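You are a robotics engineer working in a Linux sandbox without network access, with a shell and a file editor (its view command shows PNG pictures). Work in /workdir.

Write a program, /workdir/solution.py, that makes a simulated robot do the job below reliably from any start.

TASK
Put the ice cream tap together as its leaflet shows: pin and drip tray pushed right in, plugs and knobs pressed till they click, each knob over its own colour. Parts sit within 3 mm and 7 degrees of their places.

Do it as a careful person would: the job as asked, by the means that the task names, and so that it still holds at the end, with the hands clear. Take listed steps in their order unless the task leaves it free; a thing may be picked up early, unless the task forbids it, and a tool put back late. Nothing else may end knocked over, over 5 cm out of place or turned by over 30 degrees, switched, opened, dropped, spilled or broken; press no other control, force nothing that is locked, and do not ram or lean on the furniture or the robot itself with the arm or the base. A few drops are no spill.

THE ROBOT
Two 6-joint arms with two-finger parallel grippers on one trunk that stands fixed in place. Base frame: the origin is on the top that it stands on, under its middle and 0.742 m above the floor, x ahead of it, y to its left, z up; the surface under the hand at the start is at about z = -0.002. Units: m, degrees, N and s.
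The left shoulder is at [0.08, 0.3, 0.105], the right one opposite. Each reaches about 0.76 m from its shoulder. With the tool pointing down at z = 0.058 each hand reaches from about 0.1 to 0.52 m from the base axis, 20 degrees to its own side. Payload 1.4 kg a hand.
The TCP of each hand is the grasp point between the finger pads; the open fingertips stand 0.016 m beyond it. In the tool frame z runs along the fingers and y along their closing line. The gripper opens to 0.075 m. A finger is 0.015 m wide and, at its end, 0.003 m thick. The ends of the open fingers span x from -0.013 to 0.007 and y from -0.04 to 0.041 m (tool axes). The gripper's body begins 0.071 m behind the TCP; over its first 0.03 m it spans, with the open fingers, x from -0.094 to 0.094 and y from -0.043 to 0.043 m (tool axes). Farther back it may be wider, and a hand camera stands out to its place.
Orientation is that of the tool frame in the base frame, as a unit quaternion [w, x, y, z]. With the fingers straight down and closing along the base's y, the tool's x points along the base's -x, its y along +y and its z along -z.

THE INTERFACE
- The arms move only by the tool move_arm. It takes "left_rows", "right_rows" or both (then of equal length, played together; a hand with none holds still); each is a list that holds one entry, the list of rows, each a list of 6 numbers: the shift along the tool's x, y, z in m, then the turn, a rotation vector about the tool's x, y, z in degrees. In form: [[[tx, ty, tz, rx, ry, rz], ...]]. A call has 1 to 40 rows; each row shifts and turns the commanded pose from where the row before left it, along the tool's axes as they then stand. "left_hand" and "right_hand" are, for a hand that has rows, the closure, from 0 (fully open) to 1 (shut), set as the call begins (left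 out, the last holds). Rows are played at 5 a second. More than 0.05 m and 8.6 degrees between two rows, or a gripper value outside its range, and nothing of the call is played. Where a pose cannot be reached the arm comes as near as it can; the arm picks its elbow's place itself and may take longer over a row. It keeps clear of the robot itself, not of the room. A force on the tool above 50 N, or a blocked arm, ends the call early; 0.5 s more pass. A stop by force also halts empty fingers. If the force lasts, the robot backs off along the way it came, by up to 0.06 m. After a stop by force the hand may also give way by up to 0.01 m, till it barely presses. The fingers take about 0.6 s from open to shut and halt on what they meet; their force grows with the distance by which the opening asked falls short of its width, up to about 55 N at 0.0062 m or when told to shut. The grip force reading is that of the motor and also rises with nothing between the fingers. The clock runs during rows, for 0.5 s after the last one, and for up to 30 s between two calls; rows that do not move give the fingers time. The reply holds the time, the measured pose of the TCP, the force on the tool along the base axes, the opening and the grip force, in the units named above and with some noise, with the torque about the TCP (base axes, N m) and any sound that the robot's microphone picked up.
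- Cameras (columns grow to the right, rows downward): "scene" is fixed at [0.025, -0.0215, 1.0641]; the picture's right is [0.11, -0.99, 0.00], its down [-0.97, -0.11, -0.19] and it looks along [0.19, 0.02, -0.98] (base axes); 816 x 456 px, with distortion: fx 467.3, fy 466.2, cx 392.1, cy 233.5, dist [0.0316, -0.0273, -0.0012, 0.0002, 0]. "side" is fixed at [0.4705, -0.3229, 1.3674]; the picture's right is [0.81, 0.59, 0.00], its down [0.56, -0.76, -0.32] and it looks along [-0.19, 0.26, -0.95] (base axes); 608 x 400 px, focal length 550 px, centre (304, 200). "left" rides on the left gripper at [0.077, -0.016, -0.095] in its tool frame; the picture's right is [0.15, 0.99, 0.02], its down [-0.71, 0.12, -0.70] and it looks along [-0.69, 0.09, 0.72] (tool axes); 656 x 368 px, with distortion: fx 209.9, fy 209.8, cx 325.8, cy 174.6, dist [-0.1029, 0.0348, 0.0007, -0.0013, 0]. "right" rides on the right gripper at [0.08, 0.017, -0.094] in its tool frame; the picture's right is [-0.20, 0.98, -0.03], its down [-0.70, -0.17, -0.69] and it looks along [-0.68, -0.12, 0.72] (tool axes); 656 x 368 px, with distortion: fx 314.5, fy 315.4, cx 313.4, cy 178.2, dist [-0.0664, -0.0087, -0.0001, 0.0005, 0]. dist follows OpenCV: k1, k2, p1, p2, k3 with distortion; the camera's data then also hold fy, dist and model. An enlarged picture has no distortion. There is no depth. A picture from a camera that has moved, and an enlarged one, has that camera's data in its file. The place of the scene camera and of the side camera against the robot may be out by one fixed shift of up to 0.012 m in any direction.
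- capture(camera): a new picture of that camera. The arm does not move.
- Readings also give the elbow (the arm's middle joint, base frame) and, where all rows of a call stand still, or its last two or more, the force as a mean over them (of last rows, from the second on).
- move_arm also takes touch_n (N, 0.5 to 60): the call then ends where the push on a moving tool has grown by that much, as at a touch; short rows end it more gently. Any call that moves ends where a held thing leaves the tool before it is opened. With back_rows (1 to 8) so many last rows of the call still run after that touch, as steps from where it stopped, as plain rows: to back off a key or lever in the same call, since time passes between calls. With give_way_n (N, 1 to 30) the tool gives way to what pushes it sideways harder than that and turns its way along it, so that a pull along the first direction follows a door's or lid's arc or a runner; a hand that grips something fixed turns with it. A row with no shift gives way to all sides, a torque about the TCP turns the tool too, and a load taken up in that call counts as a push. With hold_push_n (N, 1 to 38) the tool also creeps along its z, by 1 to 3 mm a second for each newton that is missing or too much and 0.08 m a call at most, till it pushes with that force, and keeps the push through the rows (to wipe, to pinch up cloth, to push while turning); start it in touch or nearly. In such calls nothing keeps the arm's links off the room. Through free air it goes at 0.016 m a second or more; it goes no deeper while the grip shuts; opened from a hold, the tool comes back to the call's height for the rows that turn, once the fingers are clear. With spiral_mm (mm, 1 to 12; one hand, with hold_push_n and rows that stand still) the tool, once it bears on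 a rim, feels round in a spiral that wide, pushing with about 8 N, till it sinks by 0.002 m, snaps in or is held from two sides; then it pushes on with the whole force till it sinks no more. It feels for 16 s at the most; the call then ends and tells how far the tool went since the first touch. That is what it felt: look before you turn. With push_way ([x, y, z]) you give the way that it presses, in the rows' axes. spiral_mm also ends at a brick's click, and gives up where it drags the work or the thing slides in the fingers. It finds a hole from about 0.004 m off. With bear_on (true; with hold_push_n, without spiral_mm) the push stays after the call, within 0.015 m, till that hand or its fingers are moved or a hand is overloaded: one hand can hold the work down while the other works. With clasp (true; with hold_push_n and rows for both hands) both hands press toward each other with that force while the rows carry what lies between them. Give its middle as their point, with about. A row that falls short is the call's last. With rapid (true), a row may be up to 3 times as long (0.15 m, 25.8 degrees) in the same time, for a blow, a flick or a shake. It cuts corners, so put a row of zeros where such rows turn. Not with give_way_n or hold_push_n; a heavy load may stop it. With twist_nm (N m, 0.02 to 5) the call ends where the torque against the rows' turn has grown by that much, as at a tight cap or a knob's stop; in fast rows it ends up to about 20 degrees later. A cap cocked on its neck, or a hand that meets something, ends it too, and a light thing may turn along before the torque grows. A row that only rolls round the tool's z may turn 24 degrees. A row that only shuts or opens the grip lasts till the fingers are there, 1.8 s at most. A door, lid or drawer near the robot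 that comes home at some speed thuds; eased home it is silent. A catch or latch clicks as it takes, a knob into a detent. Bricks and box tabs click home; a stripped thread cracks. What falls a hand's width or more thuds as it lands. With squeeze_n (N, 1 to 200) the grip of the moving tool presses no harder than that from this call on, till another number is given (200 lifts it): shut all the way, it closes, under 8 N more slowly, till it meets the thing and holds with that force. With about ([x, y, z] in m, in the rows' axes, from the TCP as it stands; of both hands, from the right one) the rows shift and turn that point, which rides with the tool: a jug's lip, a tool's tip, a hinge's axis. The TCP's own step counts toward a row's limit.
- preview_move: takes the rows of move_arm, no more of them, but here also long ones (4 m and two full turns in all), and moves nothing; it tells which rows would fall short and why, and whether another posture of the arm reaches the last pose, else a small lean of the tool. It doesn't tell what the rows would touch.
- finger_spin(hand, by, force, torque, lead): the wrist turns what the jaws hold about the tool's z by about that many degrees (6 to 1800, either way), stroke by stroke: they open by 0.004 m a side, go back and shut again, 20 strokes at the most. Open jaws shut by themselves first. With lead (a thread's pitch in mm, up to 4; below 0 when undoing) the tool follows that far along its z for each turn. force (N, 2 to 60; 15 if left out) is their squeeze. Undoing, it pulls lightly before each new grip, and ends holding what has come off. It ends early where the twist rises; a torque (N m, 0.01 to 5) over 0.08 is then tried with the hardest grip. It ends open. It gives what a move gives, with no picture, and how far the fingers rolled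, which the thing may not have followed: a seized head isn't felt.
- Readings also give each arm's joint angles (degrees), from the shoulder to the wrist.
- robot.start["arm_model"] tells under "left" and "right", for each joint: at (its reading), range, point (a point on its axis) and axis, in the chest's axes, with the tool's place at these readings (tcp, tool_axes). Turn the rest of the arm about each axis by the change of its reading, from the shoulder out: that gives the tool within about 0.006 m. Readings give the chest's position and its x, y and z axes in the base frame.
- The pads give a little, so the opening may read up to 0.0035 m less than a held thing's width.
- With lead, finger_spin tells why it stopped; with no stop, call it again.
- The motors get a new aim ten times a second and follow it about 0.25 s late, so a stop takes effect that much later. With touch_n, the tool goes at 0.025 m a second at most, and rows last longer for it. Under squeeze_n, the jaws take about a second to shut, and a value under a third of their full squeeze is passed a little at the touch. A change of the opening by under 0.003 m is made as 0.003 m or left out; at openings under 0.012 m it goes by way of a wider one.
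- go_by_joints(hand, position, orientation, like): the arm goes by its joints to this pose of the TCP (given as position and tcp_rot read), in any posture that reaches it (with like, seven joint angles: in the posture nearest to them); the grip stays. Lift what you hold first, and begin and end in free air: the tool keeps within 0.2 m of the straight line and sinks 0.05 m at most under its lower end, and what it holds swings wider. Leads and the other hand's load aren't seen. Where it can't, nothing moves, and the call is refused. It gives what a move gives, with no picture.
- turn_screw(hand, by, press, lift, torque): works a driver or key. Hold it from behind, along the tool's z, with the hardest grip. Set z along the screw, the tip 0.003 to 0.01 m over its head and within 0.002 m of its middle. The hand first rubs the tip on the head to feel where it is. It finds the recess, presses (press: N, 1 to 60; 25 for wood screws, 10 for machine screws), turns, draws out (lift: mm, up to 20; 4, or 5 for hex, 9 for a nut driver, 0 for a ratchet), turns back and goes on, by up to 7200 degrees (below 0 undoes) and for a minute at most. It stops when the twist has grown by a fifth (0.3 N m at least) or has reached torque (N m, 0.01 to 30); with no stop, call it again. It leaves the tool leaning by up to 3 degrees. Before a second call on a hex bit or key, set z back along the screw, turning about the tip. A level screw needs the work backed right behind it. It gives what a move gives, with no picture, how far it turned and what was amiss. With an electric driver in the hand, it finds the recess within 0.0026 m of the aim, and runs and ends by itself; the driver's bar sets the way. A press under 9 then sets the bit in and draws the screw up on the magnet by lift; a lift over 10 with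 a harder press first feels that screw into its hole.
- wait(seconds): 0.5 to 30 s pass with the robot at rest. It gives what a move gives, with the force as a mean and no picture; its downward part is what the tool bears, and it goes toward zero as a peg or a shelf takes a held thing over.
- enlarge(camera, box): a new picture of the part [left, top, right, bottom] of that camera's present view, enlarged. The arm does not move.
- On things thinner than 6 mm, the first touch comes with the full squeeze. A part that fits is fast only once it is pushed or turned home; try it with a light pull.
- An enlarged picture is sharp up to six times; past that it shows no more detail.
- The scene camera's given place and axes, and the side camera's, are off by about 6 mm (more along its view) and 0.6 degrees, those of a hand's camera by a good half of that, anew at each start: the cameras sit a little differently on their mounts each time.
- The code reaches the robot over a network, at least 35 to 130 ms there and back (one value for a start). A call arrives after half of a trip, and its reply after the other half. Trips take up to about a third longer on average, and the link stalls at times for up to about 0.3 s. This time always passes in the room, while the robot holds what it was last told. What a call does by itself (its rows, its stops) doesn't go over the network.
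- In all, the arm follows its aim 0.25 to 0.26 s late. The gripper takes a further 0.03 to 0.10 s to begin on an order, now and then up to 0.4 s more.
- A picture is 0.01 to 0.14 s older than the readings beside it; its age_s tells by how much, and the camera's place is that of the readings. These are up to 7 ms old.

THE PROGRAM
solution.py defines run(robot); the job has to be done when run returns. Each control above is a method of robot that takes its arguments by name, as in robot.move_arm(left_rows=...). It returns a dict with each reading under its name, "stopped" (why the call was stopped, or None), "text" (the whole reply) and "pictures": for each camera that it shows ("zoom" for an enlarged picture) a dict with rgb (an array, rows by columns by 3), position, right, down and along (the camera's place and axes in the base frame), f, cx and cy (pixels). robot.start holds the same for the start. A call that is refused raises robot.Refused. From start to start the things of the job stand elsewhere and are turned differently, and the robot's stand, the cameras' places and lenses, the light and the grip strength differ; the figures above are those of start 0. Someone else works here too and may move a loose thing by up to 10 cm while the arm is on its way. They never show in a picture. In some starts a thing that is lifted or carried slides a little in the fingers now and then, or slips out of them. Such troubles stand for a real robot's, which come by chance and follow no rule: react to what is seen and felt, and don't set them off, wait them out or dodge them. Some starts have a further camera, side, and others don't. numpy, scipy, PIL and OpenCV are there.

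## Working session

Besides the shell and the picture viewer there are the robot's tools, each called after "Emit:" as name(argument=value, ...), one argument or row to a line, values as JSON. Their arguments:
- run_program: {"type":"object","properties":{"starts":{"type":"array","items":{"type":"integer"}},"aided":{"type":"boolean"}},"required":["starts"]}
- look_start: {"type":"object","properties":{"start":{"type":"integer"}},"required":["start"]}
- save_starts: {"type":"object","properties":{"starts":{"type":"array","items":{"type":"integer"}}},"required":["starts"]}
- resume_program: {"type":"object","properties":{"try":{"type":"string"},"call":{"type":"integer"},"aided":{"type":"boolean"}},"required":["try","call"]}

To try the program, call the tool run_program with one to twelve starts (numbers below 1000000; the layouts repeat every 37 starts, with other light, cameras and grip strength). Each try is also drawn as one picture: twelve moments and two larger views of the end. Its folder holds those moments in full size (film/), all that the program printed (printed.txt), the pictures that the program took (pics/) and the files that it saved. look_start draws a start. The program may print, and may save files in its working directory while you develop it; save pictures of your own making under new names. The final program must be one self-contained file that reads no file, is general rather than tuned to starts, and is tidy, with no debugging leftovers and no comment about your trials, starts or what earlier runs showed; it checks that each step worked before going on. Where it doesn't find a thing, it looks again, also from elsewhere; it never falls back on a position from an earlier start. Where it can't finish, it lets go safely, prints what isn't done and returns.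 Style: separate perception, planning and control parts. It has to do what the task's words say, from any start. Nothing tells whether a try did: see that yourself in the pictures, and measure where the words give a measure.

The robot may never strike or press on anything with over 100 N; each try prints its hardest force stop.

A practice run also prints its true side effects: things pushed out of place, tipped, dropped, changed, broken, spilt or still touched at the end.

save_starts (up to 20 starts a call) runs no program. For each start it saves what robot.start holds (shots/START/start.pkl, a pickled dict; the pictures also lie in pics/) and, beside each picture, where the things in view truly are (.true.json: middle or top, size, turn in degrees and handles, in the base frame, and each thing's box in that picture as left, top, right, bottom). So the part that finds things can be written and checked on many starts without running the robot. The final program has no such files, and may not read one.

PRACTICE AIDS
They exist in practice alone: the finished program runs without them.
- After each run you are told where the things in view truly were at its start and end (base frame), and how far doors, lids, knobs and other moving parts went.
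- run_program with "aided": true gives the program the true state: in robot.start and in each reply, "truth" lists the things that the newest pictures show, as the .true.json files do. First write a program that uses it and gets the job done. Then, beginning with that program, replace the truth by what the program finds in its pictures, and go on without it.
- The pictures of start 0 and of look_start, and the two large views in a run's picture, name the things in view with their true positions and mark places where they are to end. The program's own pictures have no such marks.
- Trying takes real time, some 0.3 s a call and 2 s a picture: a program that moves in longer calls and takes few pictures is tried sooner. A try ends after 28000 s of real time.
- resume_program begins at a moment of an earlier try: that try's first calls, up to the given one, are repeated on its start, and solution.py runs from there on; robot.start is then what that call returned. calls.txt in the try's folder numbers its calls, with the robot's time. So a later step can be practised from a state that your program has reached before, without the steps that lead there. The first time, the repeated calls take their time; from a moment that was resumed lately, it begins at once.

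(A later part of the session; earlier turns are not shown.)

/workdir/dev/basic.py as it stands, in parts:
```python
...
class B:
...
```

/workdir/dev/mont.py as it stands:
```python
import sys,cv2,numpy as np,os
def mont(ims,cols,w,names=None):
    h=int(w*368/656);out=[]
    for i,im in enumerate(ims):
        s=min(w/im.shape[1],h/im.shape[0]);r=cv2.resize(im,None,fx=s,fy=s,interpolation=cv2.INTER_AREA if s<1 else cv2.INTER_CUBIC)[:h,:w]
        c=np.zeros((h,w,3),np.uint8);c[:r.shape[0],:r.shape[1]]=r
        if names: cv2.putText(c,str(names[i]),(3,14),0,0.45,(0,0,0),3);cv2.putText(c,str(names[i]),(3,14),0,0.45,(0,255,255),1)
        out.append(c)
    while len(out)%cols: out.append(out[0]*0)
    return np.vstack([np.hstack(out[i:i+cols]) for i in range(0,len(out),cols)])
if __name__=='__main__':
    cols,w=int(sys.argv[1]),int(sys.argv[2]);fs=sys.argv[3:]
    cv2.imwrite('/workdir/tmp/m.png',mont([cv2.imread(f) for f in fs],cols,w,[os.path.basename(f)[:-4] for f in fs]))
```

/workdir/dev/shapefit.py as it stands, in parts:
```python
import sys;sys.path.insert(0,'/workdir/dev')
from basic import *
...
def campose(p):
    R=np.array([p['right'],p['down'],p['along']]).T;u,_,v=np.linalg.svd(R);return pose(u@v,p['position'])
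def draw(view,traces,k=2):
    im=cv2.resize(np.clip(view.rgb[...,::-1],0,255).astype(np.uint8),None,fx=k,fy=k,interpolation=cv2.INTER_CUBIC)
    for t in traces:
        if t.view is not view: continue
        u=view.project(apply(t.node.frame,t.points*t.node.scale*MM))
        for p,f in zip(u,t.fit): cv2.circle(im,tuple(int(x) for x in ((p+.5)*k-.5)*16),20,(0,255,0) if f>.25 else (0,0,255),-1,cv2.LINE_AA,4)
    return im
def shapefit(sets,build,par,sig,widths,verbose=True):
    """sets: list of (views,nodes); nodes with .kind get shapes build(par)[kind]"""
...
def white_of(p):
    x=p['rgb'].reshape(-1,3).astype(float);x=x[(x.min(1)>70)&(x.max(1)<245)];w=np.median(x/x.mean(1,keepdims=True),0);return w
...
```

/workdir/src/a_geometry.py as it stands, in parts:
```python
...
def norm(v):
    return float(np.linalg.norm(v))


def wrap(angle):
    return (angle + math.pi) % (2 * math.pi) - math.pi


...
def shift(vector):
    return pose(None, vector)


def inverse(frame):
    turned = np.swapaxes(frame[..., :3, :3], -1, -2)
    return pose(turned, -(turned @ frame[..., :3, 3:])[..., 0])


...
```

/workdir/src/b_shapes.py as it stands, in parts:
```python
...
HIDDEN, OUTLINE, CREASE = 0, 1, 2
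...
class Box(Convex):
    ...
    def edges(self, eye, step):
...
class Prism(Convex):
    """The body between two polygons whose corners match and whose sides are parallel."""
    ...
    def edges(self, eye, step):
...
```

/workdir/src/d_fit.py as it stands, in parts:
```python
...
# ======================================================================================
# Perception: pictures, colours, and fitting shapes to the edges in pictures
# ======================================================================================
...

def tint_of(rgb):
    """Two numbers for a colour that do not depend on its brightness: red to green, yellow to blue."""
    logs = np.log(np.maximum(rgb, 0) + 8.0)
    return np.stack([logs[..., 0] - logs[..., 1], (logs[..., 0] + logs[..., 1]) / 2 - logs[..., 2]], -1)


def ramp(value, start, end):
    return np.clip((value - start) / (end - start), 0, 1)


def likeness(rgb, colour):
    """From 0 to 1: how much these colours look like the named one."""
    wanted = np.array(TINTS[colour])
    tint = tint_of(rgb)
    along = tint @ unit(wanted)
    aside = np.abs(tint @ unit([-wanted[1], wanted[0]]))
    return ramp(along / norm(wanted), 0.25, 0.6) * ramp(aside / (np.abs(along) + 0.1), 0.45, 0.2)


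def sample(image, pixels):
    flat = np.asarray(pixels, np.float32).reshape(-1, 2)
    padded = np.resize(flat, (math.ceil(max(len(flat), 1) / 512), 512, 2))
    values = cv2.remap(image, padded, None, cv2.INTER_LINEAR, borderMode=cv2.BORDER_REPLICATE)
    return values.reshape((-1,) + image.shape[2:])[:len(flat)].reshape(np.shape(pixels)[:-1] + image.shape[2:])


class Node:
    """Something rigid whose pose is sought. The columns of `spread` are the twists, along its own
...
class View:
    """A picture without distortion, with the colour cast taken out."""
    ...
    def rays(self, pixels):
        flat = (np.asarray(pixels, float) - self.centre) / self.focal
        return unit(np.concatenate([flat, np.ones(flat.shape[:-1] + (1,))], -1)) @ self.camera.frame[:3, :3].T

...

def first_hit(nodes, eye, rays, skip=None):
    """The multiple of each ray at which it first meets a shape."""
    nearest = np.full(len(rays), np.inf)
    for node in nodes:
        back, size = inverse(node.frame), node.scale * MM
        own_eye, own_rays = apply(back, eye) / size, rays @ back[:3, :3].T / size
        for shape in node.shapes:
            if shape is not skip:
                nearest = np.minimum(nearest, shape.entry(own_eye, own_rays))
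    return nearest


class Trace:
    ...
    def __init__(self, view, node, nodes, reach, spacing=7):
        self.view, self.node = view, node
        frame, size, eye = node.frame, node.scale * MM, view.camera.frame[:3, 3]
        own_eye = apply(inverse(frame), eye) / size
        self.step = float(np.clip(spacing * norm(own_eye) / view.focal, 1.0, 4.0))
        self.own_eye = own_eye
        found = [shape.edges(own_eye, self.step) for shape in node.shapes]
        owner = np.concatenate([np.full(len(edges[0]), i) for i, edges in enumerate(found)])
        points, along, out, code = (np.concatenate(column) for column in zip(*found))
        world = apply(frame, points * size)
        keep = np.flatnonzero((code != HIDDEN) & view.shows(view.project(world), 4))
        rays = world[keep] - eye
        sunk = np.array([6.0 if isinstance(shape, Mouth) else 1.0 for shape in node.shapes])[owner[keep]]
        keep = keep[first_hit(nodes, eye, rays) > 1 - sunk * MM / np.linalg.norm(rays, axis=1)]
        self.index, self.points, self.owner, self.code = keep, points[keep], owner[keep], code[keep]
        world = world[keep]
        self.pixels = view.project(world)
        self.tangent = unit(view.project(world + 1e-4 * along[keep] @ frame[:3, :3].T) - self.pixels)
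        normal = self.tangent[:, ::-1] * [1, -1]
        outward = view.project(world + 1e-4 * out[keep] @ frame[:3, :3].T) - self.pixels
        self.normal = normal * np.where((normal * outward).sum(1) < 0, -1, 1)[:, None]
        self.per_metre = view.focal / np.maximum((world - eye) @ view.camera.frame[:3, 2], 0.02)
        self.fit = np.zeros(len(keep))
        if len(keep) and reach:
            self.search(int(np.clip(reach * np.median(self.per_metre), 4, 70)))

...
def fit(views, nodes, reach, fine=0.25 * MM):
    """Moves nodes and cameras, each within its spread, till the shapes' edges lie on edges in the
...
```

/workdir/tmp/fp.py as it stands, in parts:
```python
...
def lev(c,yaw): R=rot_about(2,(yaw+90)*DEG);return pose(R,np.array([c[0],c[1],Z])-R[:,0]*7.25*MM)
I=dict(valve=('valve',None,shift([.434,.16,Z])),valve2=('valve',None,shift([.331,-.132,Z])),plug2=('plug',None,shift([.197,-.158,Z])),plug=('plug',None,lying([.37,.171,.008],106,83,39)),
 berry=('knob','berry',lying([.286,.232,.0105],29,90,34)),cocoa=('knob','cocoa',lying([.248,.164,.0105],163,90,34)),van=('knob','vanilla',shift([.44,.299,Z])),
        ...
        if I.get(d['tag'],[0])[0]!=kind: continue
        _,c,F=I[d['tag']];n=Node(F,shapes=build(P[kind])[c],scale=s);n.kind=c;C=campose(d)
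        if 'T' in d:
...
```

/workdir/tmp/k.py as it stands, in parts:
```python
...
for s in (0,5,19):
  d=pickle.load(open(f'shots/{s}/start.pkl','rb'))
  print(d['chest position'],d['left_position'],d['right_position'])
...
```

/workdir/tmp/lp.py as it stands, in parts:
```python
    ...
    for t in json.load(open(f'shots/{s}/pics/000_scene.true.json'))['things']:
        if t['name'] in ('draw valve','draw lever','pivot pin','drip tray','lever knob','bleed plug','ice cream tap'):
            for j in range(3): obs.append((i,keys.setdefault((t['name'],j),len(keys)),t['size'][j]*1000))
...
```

View /workdir/tmp/m.png

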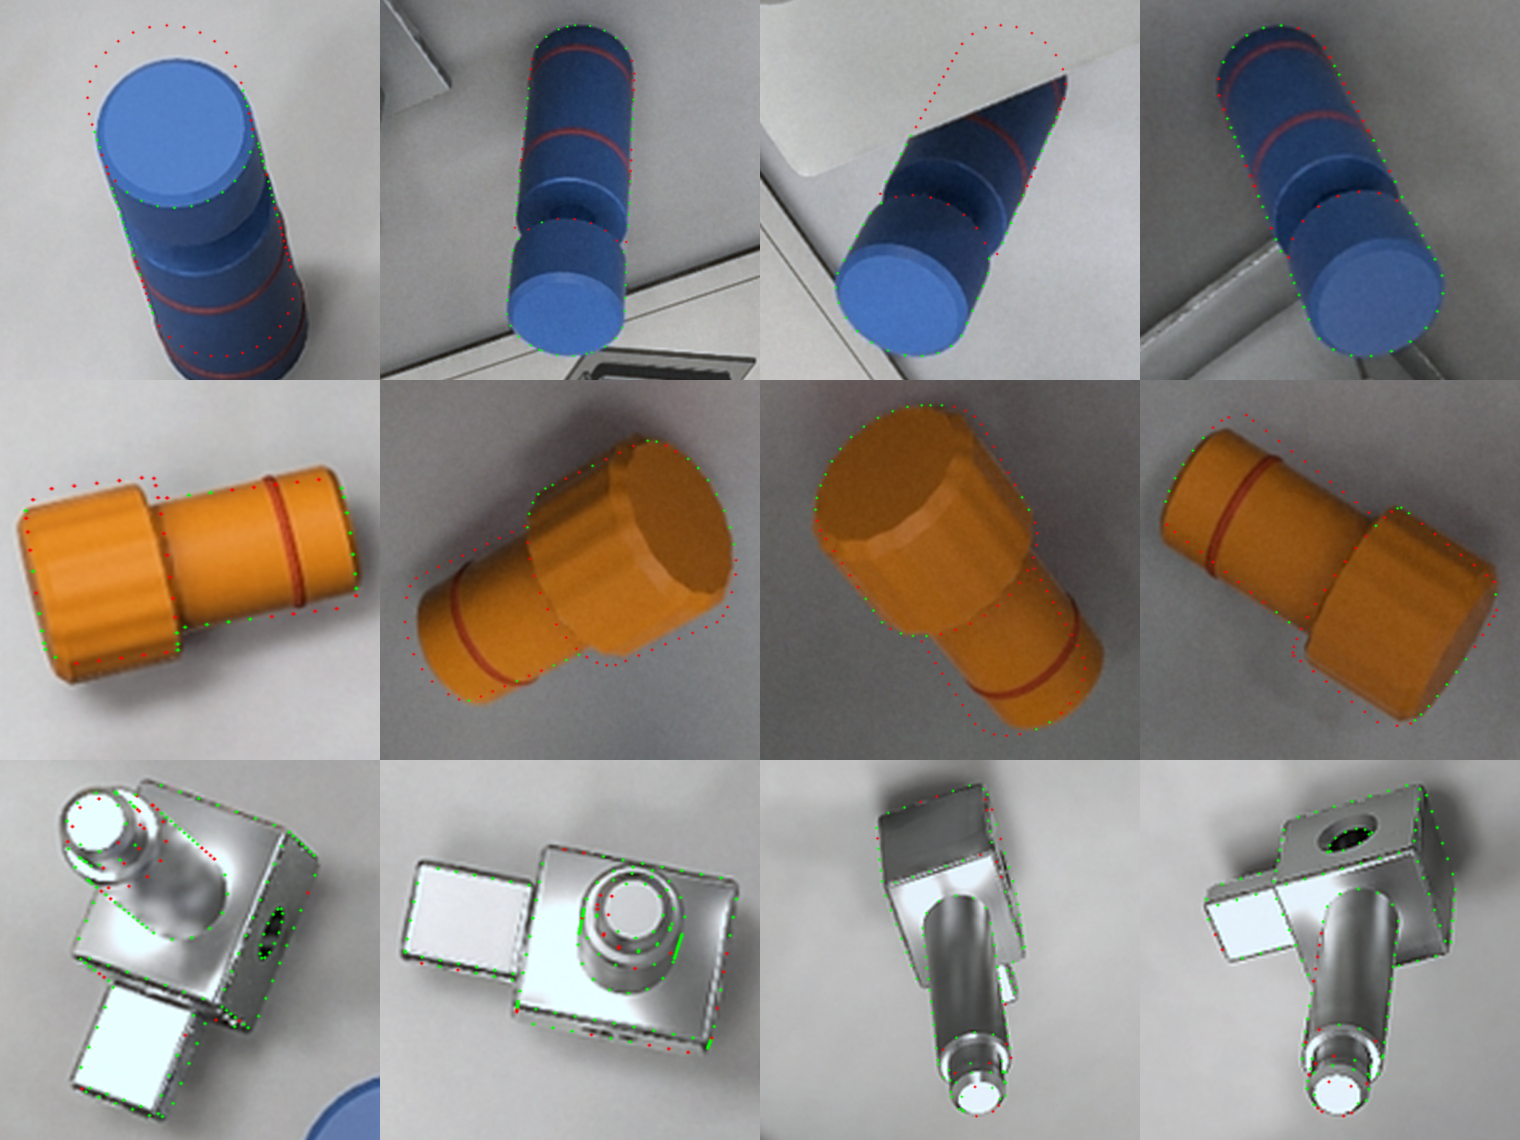

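```bash
cd /workdir; python3 - <<'EOF'
s=open('src/d_fit.py').read()
s=s.replace('''        self.per_metre =''','''        beside = first_hit([node], eye, view.rays(self.pixels + 2.5 * self.normal))
        self.code = np.where(np.isfinite(beside) & self.solid[self.owner], CREASE, self.code)
        self.per_metre =''')
s=s.replace('''        found = [shape.edges(own_eye''','''        self.solid = np.array([isinstance(shape, (Round, Prism)) and shape.colour is not None for shape in node.shapes])
        found = [shape.edges(own_eye''')
s=s.replace("def first_hit(nodes, eye, rays, skip=None):","def first_hit(nodes, eye, rays):").replace('''            if shape is not skip:
                nearest =''','''            nearest =''')
open('src/d_fit.py','w').write(s)
EOF
cat > tmp/col.py <<'EOF'
import sys;sys.path.insert(0,'/workdir/dev')
from shapefit import *
import json
im=np.full((900,1500,3),255,np.uint8)
for s in range(20):
    st=pickle.load(open(f'shots/{s}/start.pkl','rb'))
    print(s,[white_of(st['pictures'][c]).round(2) for c in ('left','right')],end=' ')
    for c,p in st['pictures'].items():
        rgb=p['rgb']/white_of(p);g=cv2.GaussianBlur(rgb,(0,0),.8);t=tint_of(g);sm=np.linalg.norm(np.dstack([cv2.Sobel(t,-1,1,0),cv2.Sobel(t,-1,0,1)]),axis=2)/8
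        for th in json.load(open(f'shots/{s}/pics/000_{c}.true.json'))['things']:
            if th['name'] in('draw valve','bleed plug','lever knob') and 'box' in th:
                a,b,e,d=np.maximum(th['box'],0);m=(sm[b:d,a:e]<.03)
                for x,col in list(zip(t[b:d,a:e][m],g[b:d,a:e][m]))[::3]:
                    cv2.circle(im,(int(350+x[0]*250)+(700 if c in HANDS else 0),int(600-x[1]*250)),1,tuple(int(min(v,255)) for v in col[::-1]),-1)
for o in (350,1050):
  for k in np.arange(-1,2.6,.5):
    cv2.line(im,(0,int(600-k*250)),(1500,int(600-k*250)),(200,200,200));cv2.putText(im,str(k),(0,int(600-k*250)),0,.5,0)
    if k<1.5: cv2.line(im,(int(o+k*250),0),(int(o+k*250),900),(200,200,200));cv2.putText(im,str(k),(int(o+k*250),15),0,.5,0)
cv2.imwrite('tmp/m.png',im)
EOF
python3 tmp/col.py
```

```text
0 [array([1.05, 1.04, 0.92]), array([1.11, 1.  , 0.89])] 1 [array([1.04, 1.  , 0.96]), array([1.  , 1.03, 0.97])] 2 [array([1.02, 1.01, 0.96]), array([1.03, 0.97, 1.  ])] 3 [array([1.04, 1.07, 0.88]), array([0.99, 1.01, 1.  ])] 4 [array([1.01, 1.01, 0.99]), array([1.06, 0.96, 0.98])] 5 [array([1.03, 1.  , 0.97]), array([1.  , 0.99, 1.01])] 6 [array([1.05, 1.03, 0.91]), array([1.08, 1.01, 0.91])] 7 [array([1.  , 1.02, 0.98]), array([1.  , 1.06, 0.95])] 8 [array([1.08, 1.05, 0.87]), array([1.04, 1.05, 0.9 ])] 9 [array([0.95, 1.02, 1.03]), array([1.07, 1.04, 0.89])] 10 [array([1.01, 0.99, 1.  ]), array([0.98, 1.04, 0.97])] 11 [array([1.01, 1.02, 0.97]), array([1.02, 1.  , 0.97])] 12 [array([1.  , 0.99, 1.01]), array([0.99, 1.05, 0.96])] 13 [array([1.01, 1.03, 0.95]), array([1.05, 1.02, 0.93])] 14 [array([1.01, 1.01, 0.97]), array([1.08, 1.03, 0.89])] 15 [array([1.01, 0.99, 0.99]), array([0.99, 1.02, 0.99])] 16 [array([1.  , 0.97, 1.03]), array([1.01, 1.  , 0.99])] 17 [array([1.08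, 0.99, 0.93]), array([1.01, 1.03, 0.97])] 18 [array([1.05, 1.01, 0.94]), array([0.99, 1.03, 0.98])] 19 [array([1.06, 0.98, 0.96]), array([1.05, 0.99, 0.97])] 
```

View /workdir/tmp/m.png

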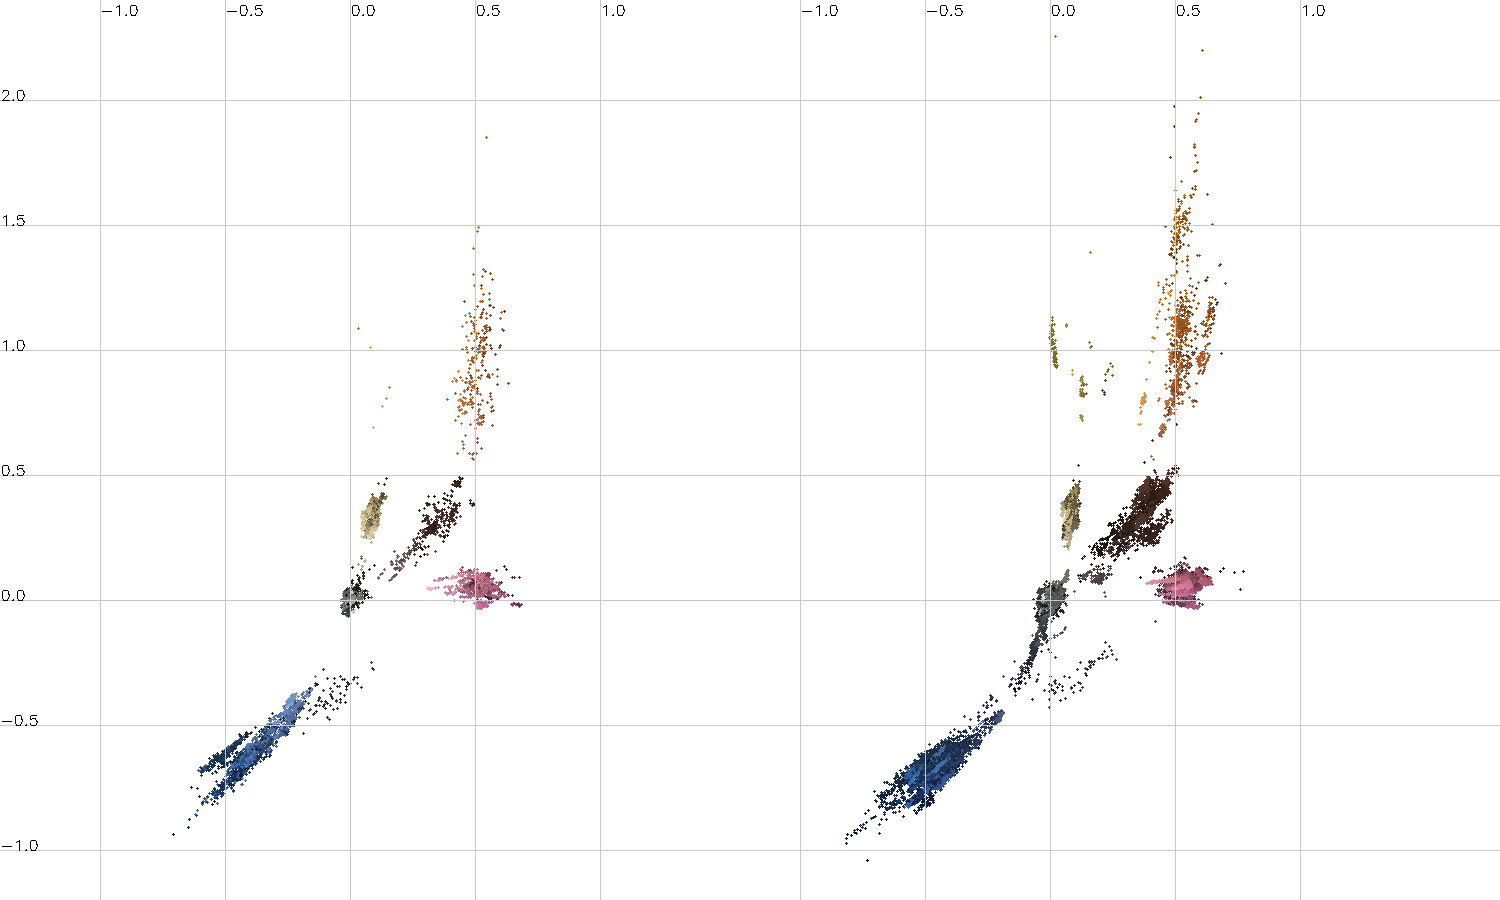

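```bash
cd /workdir; python3 - <<'EOF'
import re
s=open('src/d_fit.py').read()
a=s.index("TINTS = ");b=s.index("def tint_of")
s=s[:a]+'''# For each colour: its hue and the leeway of that (degrees), its least and greatest strength.
TINTS = {'blue': (236, 20, 0.35, 9), 'orange': (63, 10, 0.7, 9), 'berry': (5, 14, 0.32, 1.0),
         'vanilla': (76, 12, 0.2, 0.55), 'cocoa': (40, 14, 0.22, 0.72)}


'''+s[b:]
a=s.index("    wanted = np.array(TINTS");b=s.index("def sample")
s=s[:a]+'''    hue, leeway, least, most = TINTS[colour]
    tint = tint_of(rgb)
    strength = np.linalg.norm(tint, axis=-1)
    off = np.abs(wrap(np.arctan2(tint[..., 1], tint[..., 0]) - hue * DEG)) / DEG
    return ramp(off, 1.8 * leeway, leeway) * ramp(strength, 0.45 * least, least) * ramp(strength, 1.25 * most, most)


'''+s[b:]
open('src/d_fit.py','w').write(s)
EOF
cat >> dev/shapefit.py <<'EOF'
def undist(p):
    K=np.array([[p['f'],0,p['cx']-.5],[0,p['fy'],p['cy']-.5],[0,0,1]]);K2=K.copy();K2[1,1]=p['f'];q=dict(p);q['rgb']=cv2.undistort(p['rgb'],K,np.array(p['dist'],float),None,K2);return q
EOF
cat > tmp/ff.py <<'EOF'
import sys;sys.path.insert(0,'/workdir/dev')
from shapefit import *
D=pickle.load(open('runs/005_start0/data.pkl','rb'))
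par=dict(xa=7,xb=-6,t0=3,i0=1.,xa1=7.8,xb1=-30,t1=8.5,i1=0,z1=-10,xa2=9.5,xb2=-62,t2=24,i2=1.5,xm=-10,tm=4,im=0)
def build(p):
    out={}
    for s in (-1,1):
        def r(z,xa,xb,i,t): return [(xa,s*i,z),(xa,s*t,z),(xb,s*t,z),(xb,s*i,z)]
        S=[r(16,p['xa'],p['xb'],p['i0'],p['t0']),r(12,p['xa']+.1,p['xm'],p['im'],p['tm']),r(p['z1'],p['xa1'],p['xb1'],p['i1'],p['t1']),r(-42,p['xa2'],p['xb2'],p['i2'],p['t2'])]
        out[s]=[Prism(S[k],S[k+1],'black',(k==0,False)) for k in range(3)]
    return out
def fing(w):
    o=[]
    for s in (-1,1): n=Node(shift([0,s*w/2,0]),shapes=build(par)[s]);n.kind=s;o.append(n)
    return o
sets=[];cams={}
for d in D[:12]:
    c=cams.setdefault(d['cam'],Node(inverse(d['T'])@campose(d),[.0025]*3+[.3*DEG]*3));print(d['W'][d['cam']],end=' ')
    if d['W'][d['cam']]>.003: sets.append(([View(d,white_of(d),c)],fing(d['W'][d['cam']])))
for s in range(1,20):
    st=pickle.load(open(f'shots/{s}/start.pkl','rb'))
    class R: start=st
    for h in HANDS:
        p=undist(st['pictures'][h]);v=View(p,white_of(p),Node(B(R,h).mount,[.0025]*3+[.3*DEG]*3));f=fing(st[h+'_width']);fit([v],f,.006);sets.append(([v],f));cams[s,h]=v.camera
for k in (4,0,9,5): fit(*sets[k],.006)
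sig={k:1.5 for k in par};sig['xa']=0;sig['xb']=.3;sig['xb1']=sig['xb2']=sig['xm']=.5;sig['xa1']=sig['xa2']=.4
par,tr=shapefit(sets,build,par,sig,np.array([1.5,1,1,.7,.5,.4,.3,.25,.2,.2])*MM)
E=np.array([c.spread[:6]@c.state for c in cams.values()])*([1000]*3+[1/DEG]*3);print(E[:2],E.mean(0),E.std(0),np.abs(E).max(0));print(np.sqrt(np.diag(cams['left'].covariance)))
cv2.imwrite('tmp/m.png',mont([draw(sets[k][0][0],tr) for k in (0,2,5,7,12,15)],2,800))
EOF
export OMP_NUM_THREADS=1; python3 tmp/ff.py; cp tmp/m.png tmp/m1.png; sed -i 's/lying(\[.37,.171,.008\],106/lying([.37,.171,.008],110/; s/n=Node(F,shapes/n=Node(F,np.r_[np.zeros(3),F[2,:3]*.05][:,None],shapes/' tmp/fp.py; python3 tmp/fp.py valve plug knob | grep -v "; "
```

```text
0.0749 0.045 0.0151 0.0 0.0 0.0749 0.0749 0.045 0.0151 0.0 0.0 0.0749 xa=7.00, xb=-5.90, t0=2.74, i0=0.02, xa1=7.29, xb1=-29.21, t1=7.74, i1=0.74, z1=-12.15, xa2=8.27, xb2=-61.59, t2=19.54, i2=3.73, xm=-9.55, tm=3.38, im=0.07
sd xb=0.29, t0=0.22, i0=0.09, xa1=0.24, xb1=0.40, t1=0.16, i1=0.08, z1=0.48, xa2=0.28, xb2=0.48, t2=0.27, i2=0.16, xm=0.43, tm=0.11, im=0.11 | fit 0.6354287622074591
[[-0.8209 -2.7323 -4.2356 -0.0098 -0.2401  0.2625]
 [-1.8496 -2.2819 -8.861   0.1186  0.4001 -0.0312]] [-0.4647 -0.8932 -0.0794  0.0289 -0.0123  0.0048] [1.9607 1.6364 2.7668 0.0482 0.1016 0.0843] [5.5681 4.531  8.861  0.1186 0.4001 0.2625]
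[0.0003 0.0005 0.0004 0.0036 0.0022 0.0016 0.    ]
c0=1.59, cr0=1.50, g0=57.75, g1=68.55, gr=6.00, c1=1.84, r=13.00, rh=12.93
sd c0=0.98, cr0=1.50, g0=1.32, g1=0.86, gr=1.50, c1=0.82, rh=0.09 | fit 0.5719138650798847
c0=1.19, r=7.85, h=23.69, rh=10.78, c1=1.90
sd c0=0.43, r=0.08, h=0.26, rh=0.09, c1=0.37 | fit 0.6943193008848637
r=12.50, c0=0.26, c1=3.99, cr1=4.00, hr=5.74
sd c0=0.07, c1=0.11, cr1=0.09, hr=0.11 | fit 0.6677249219486834
```

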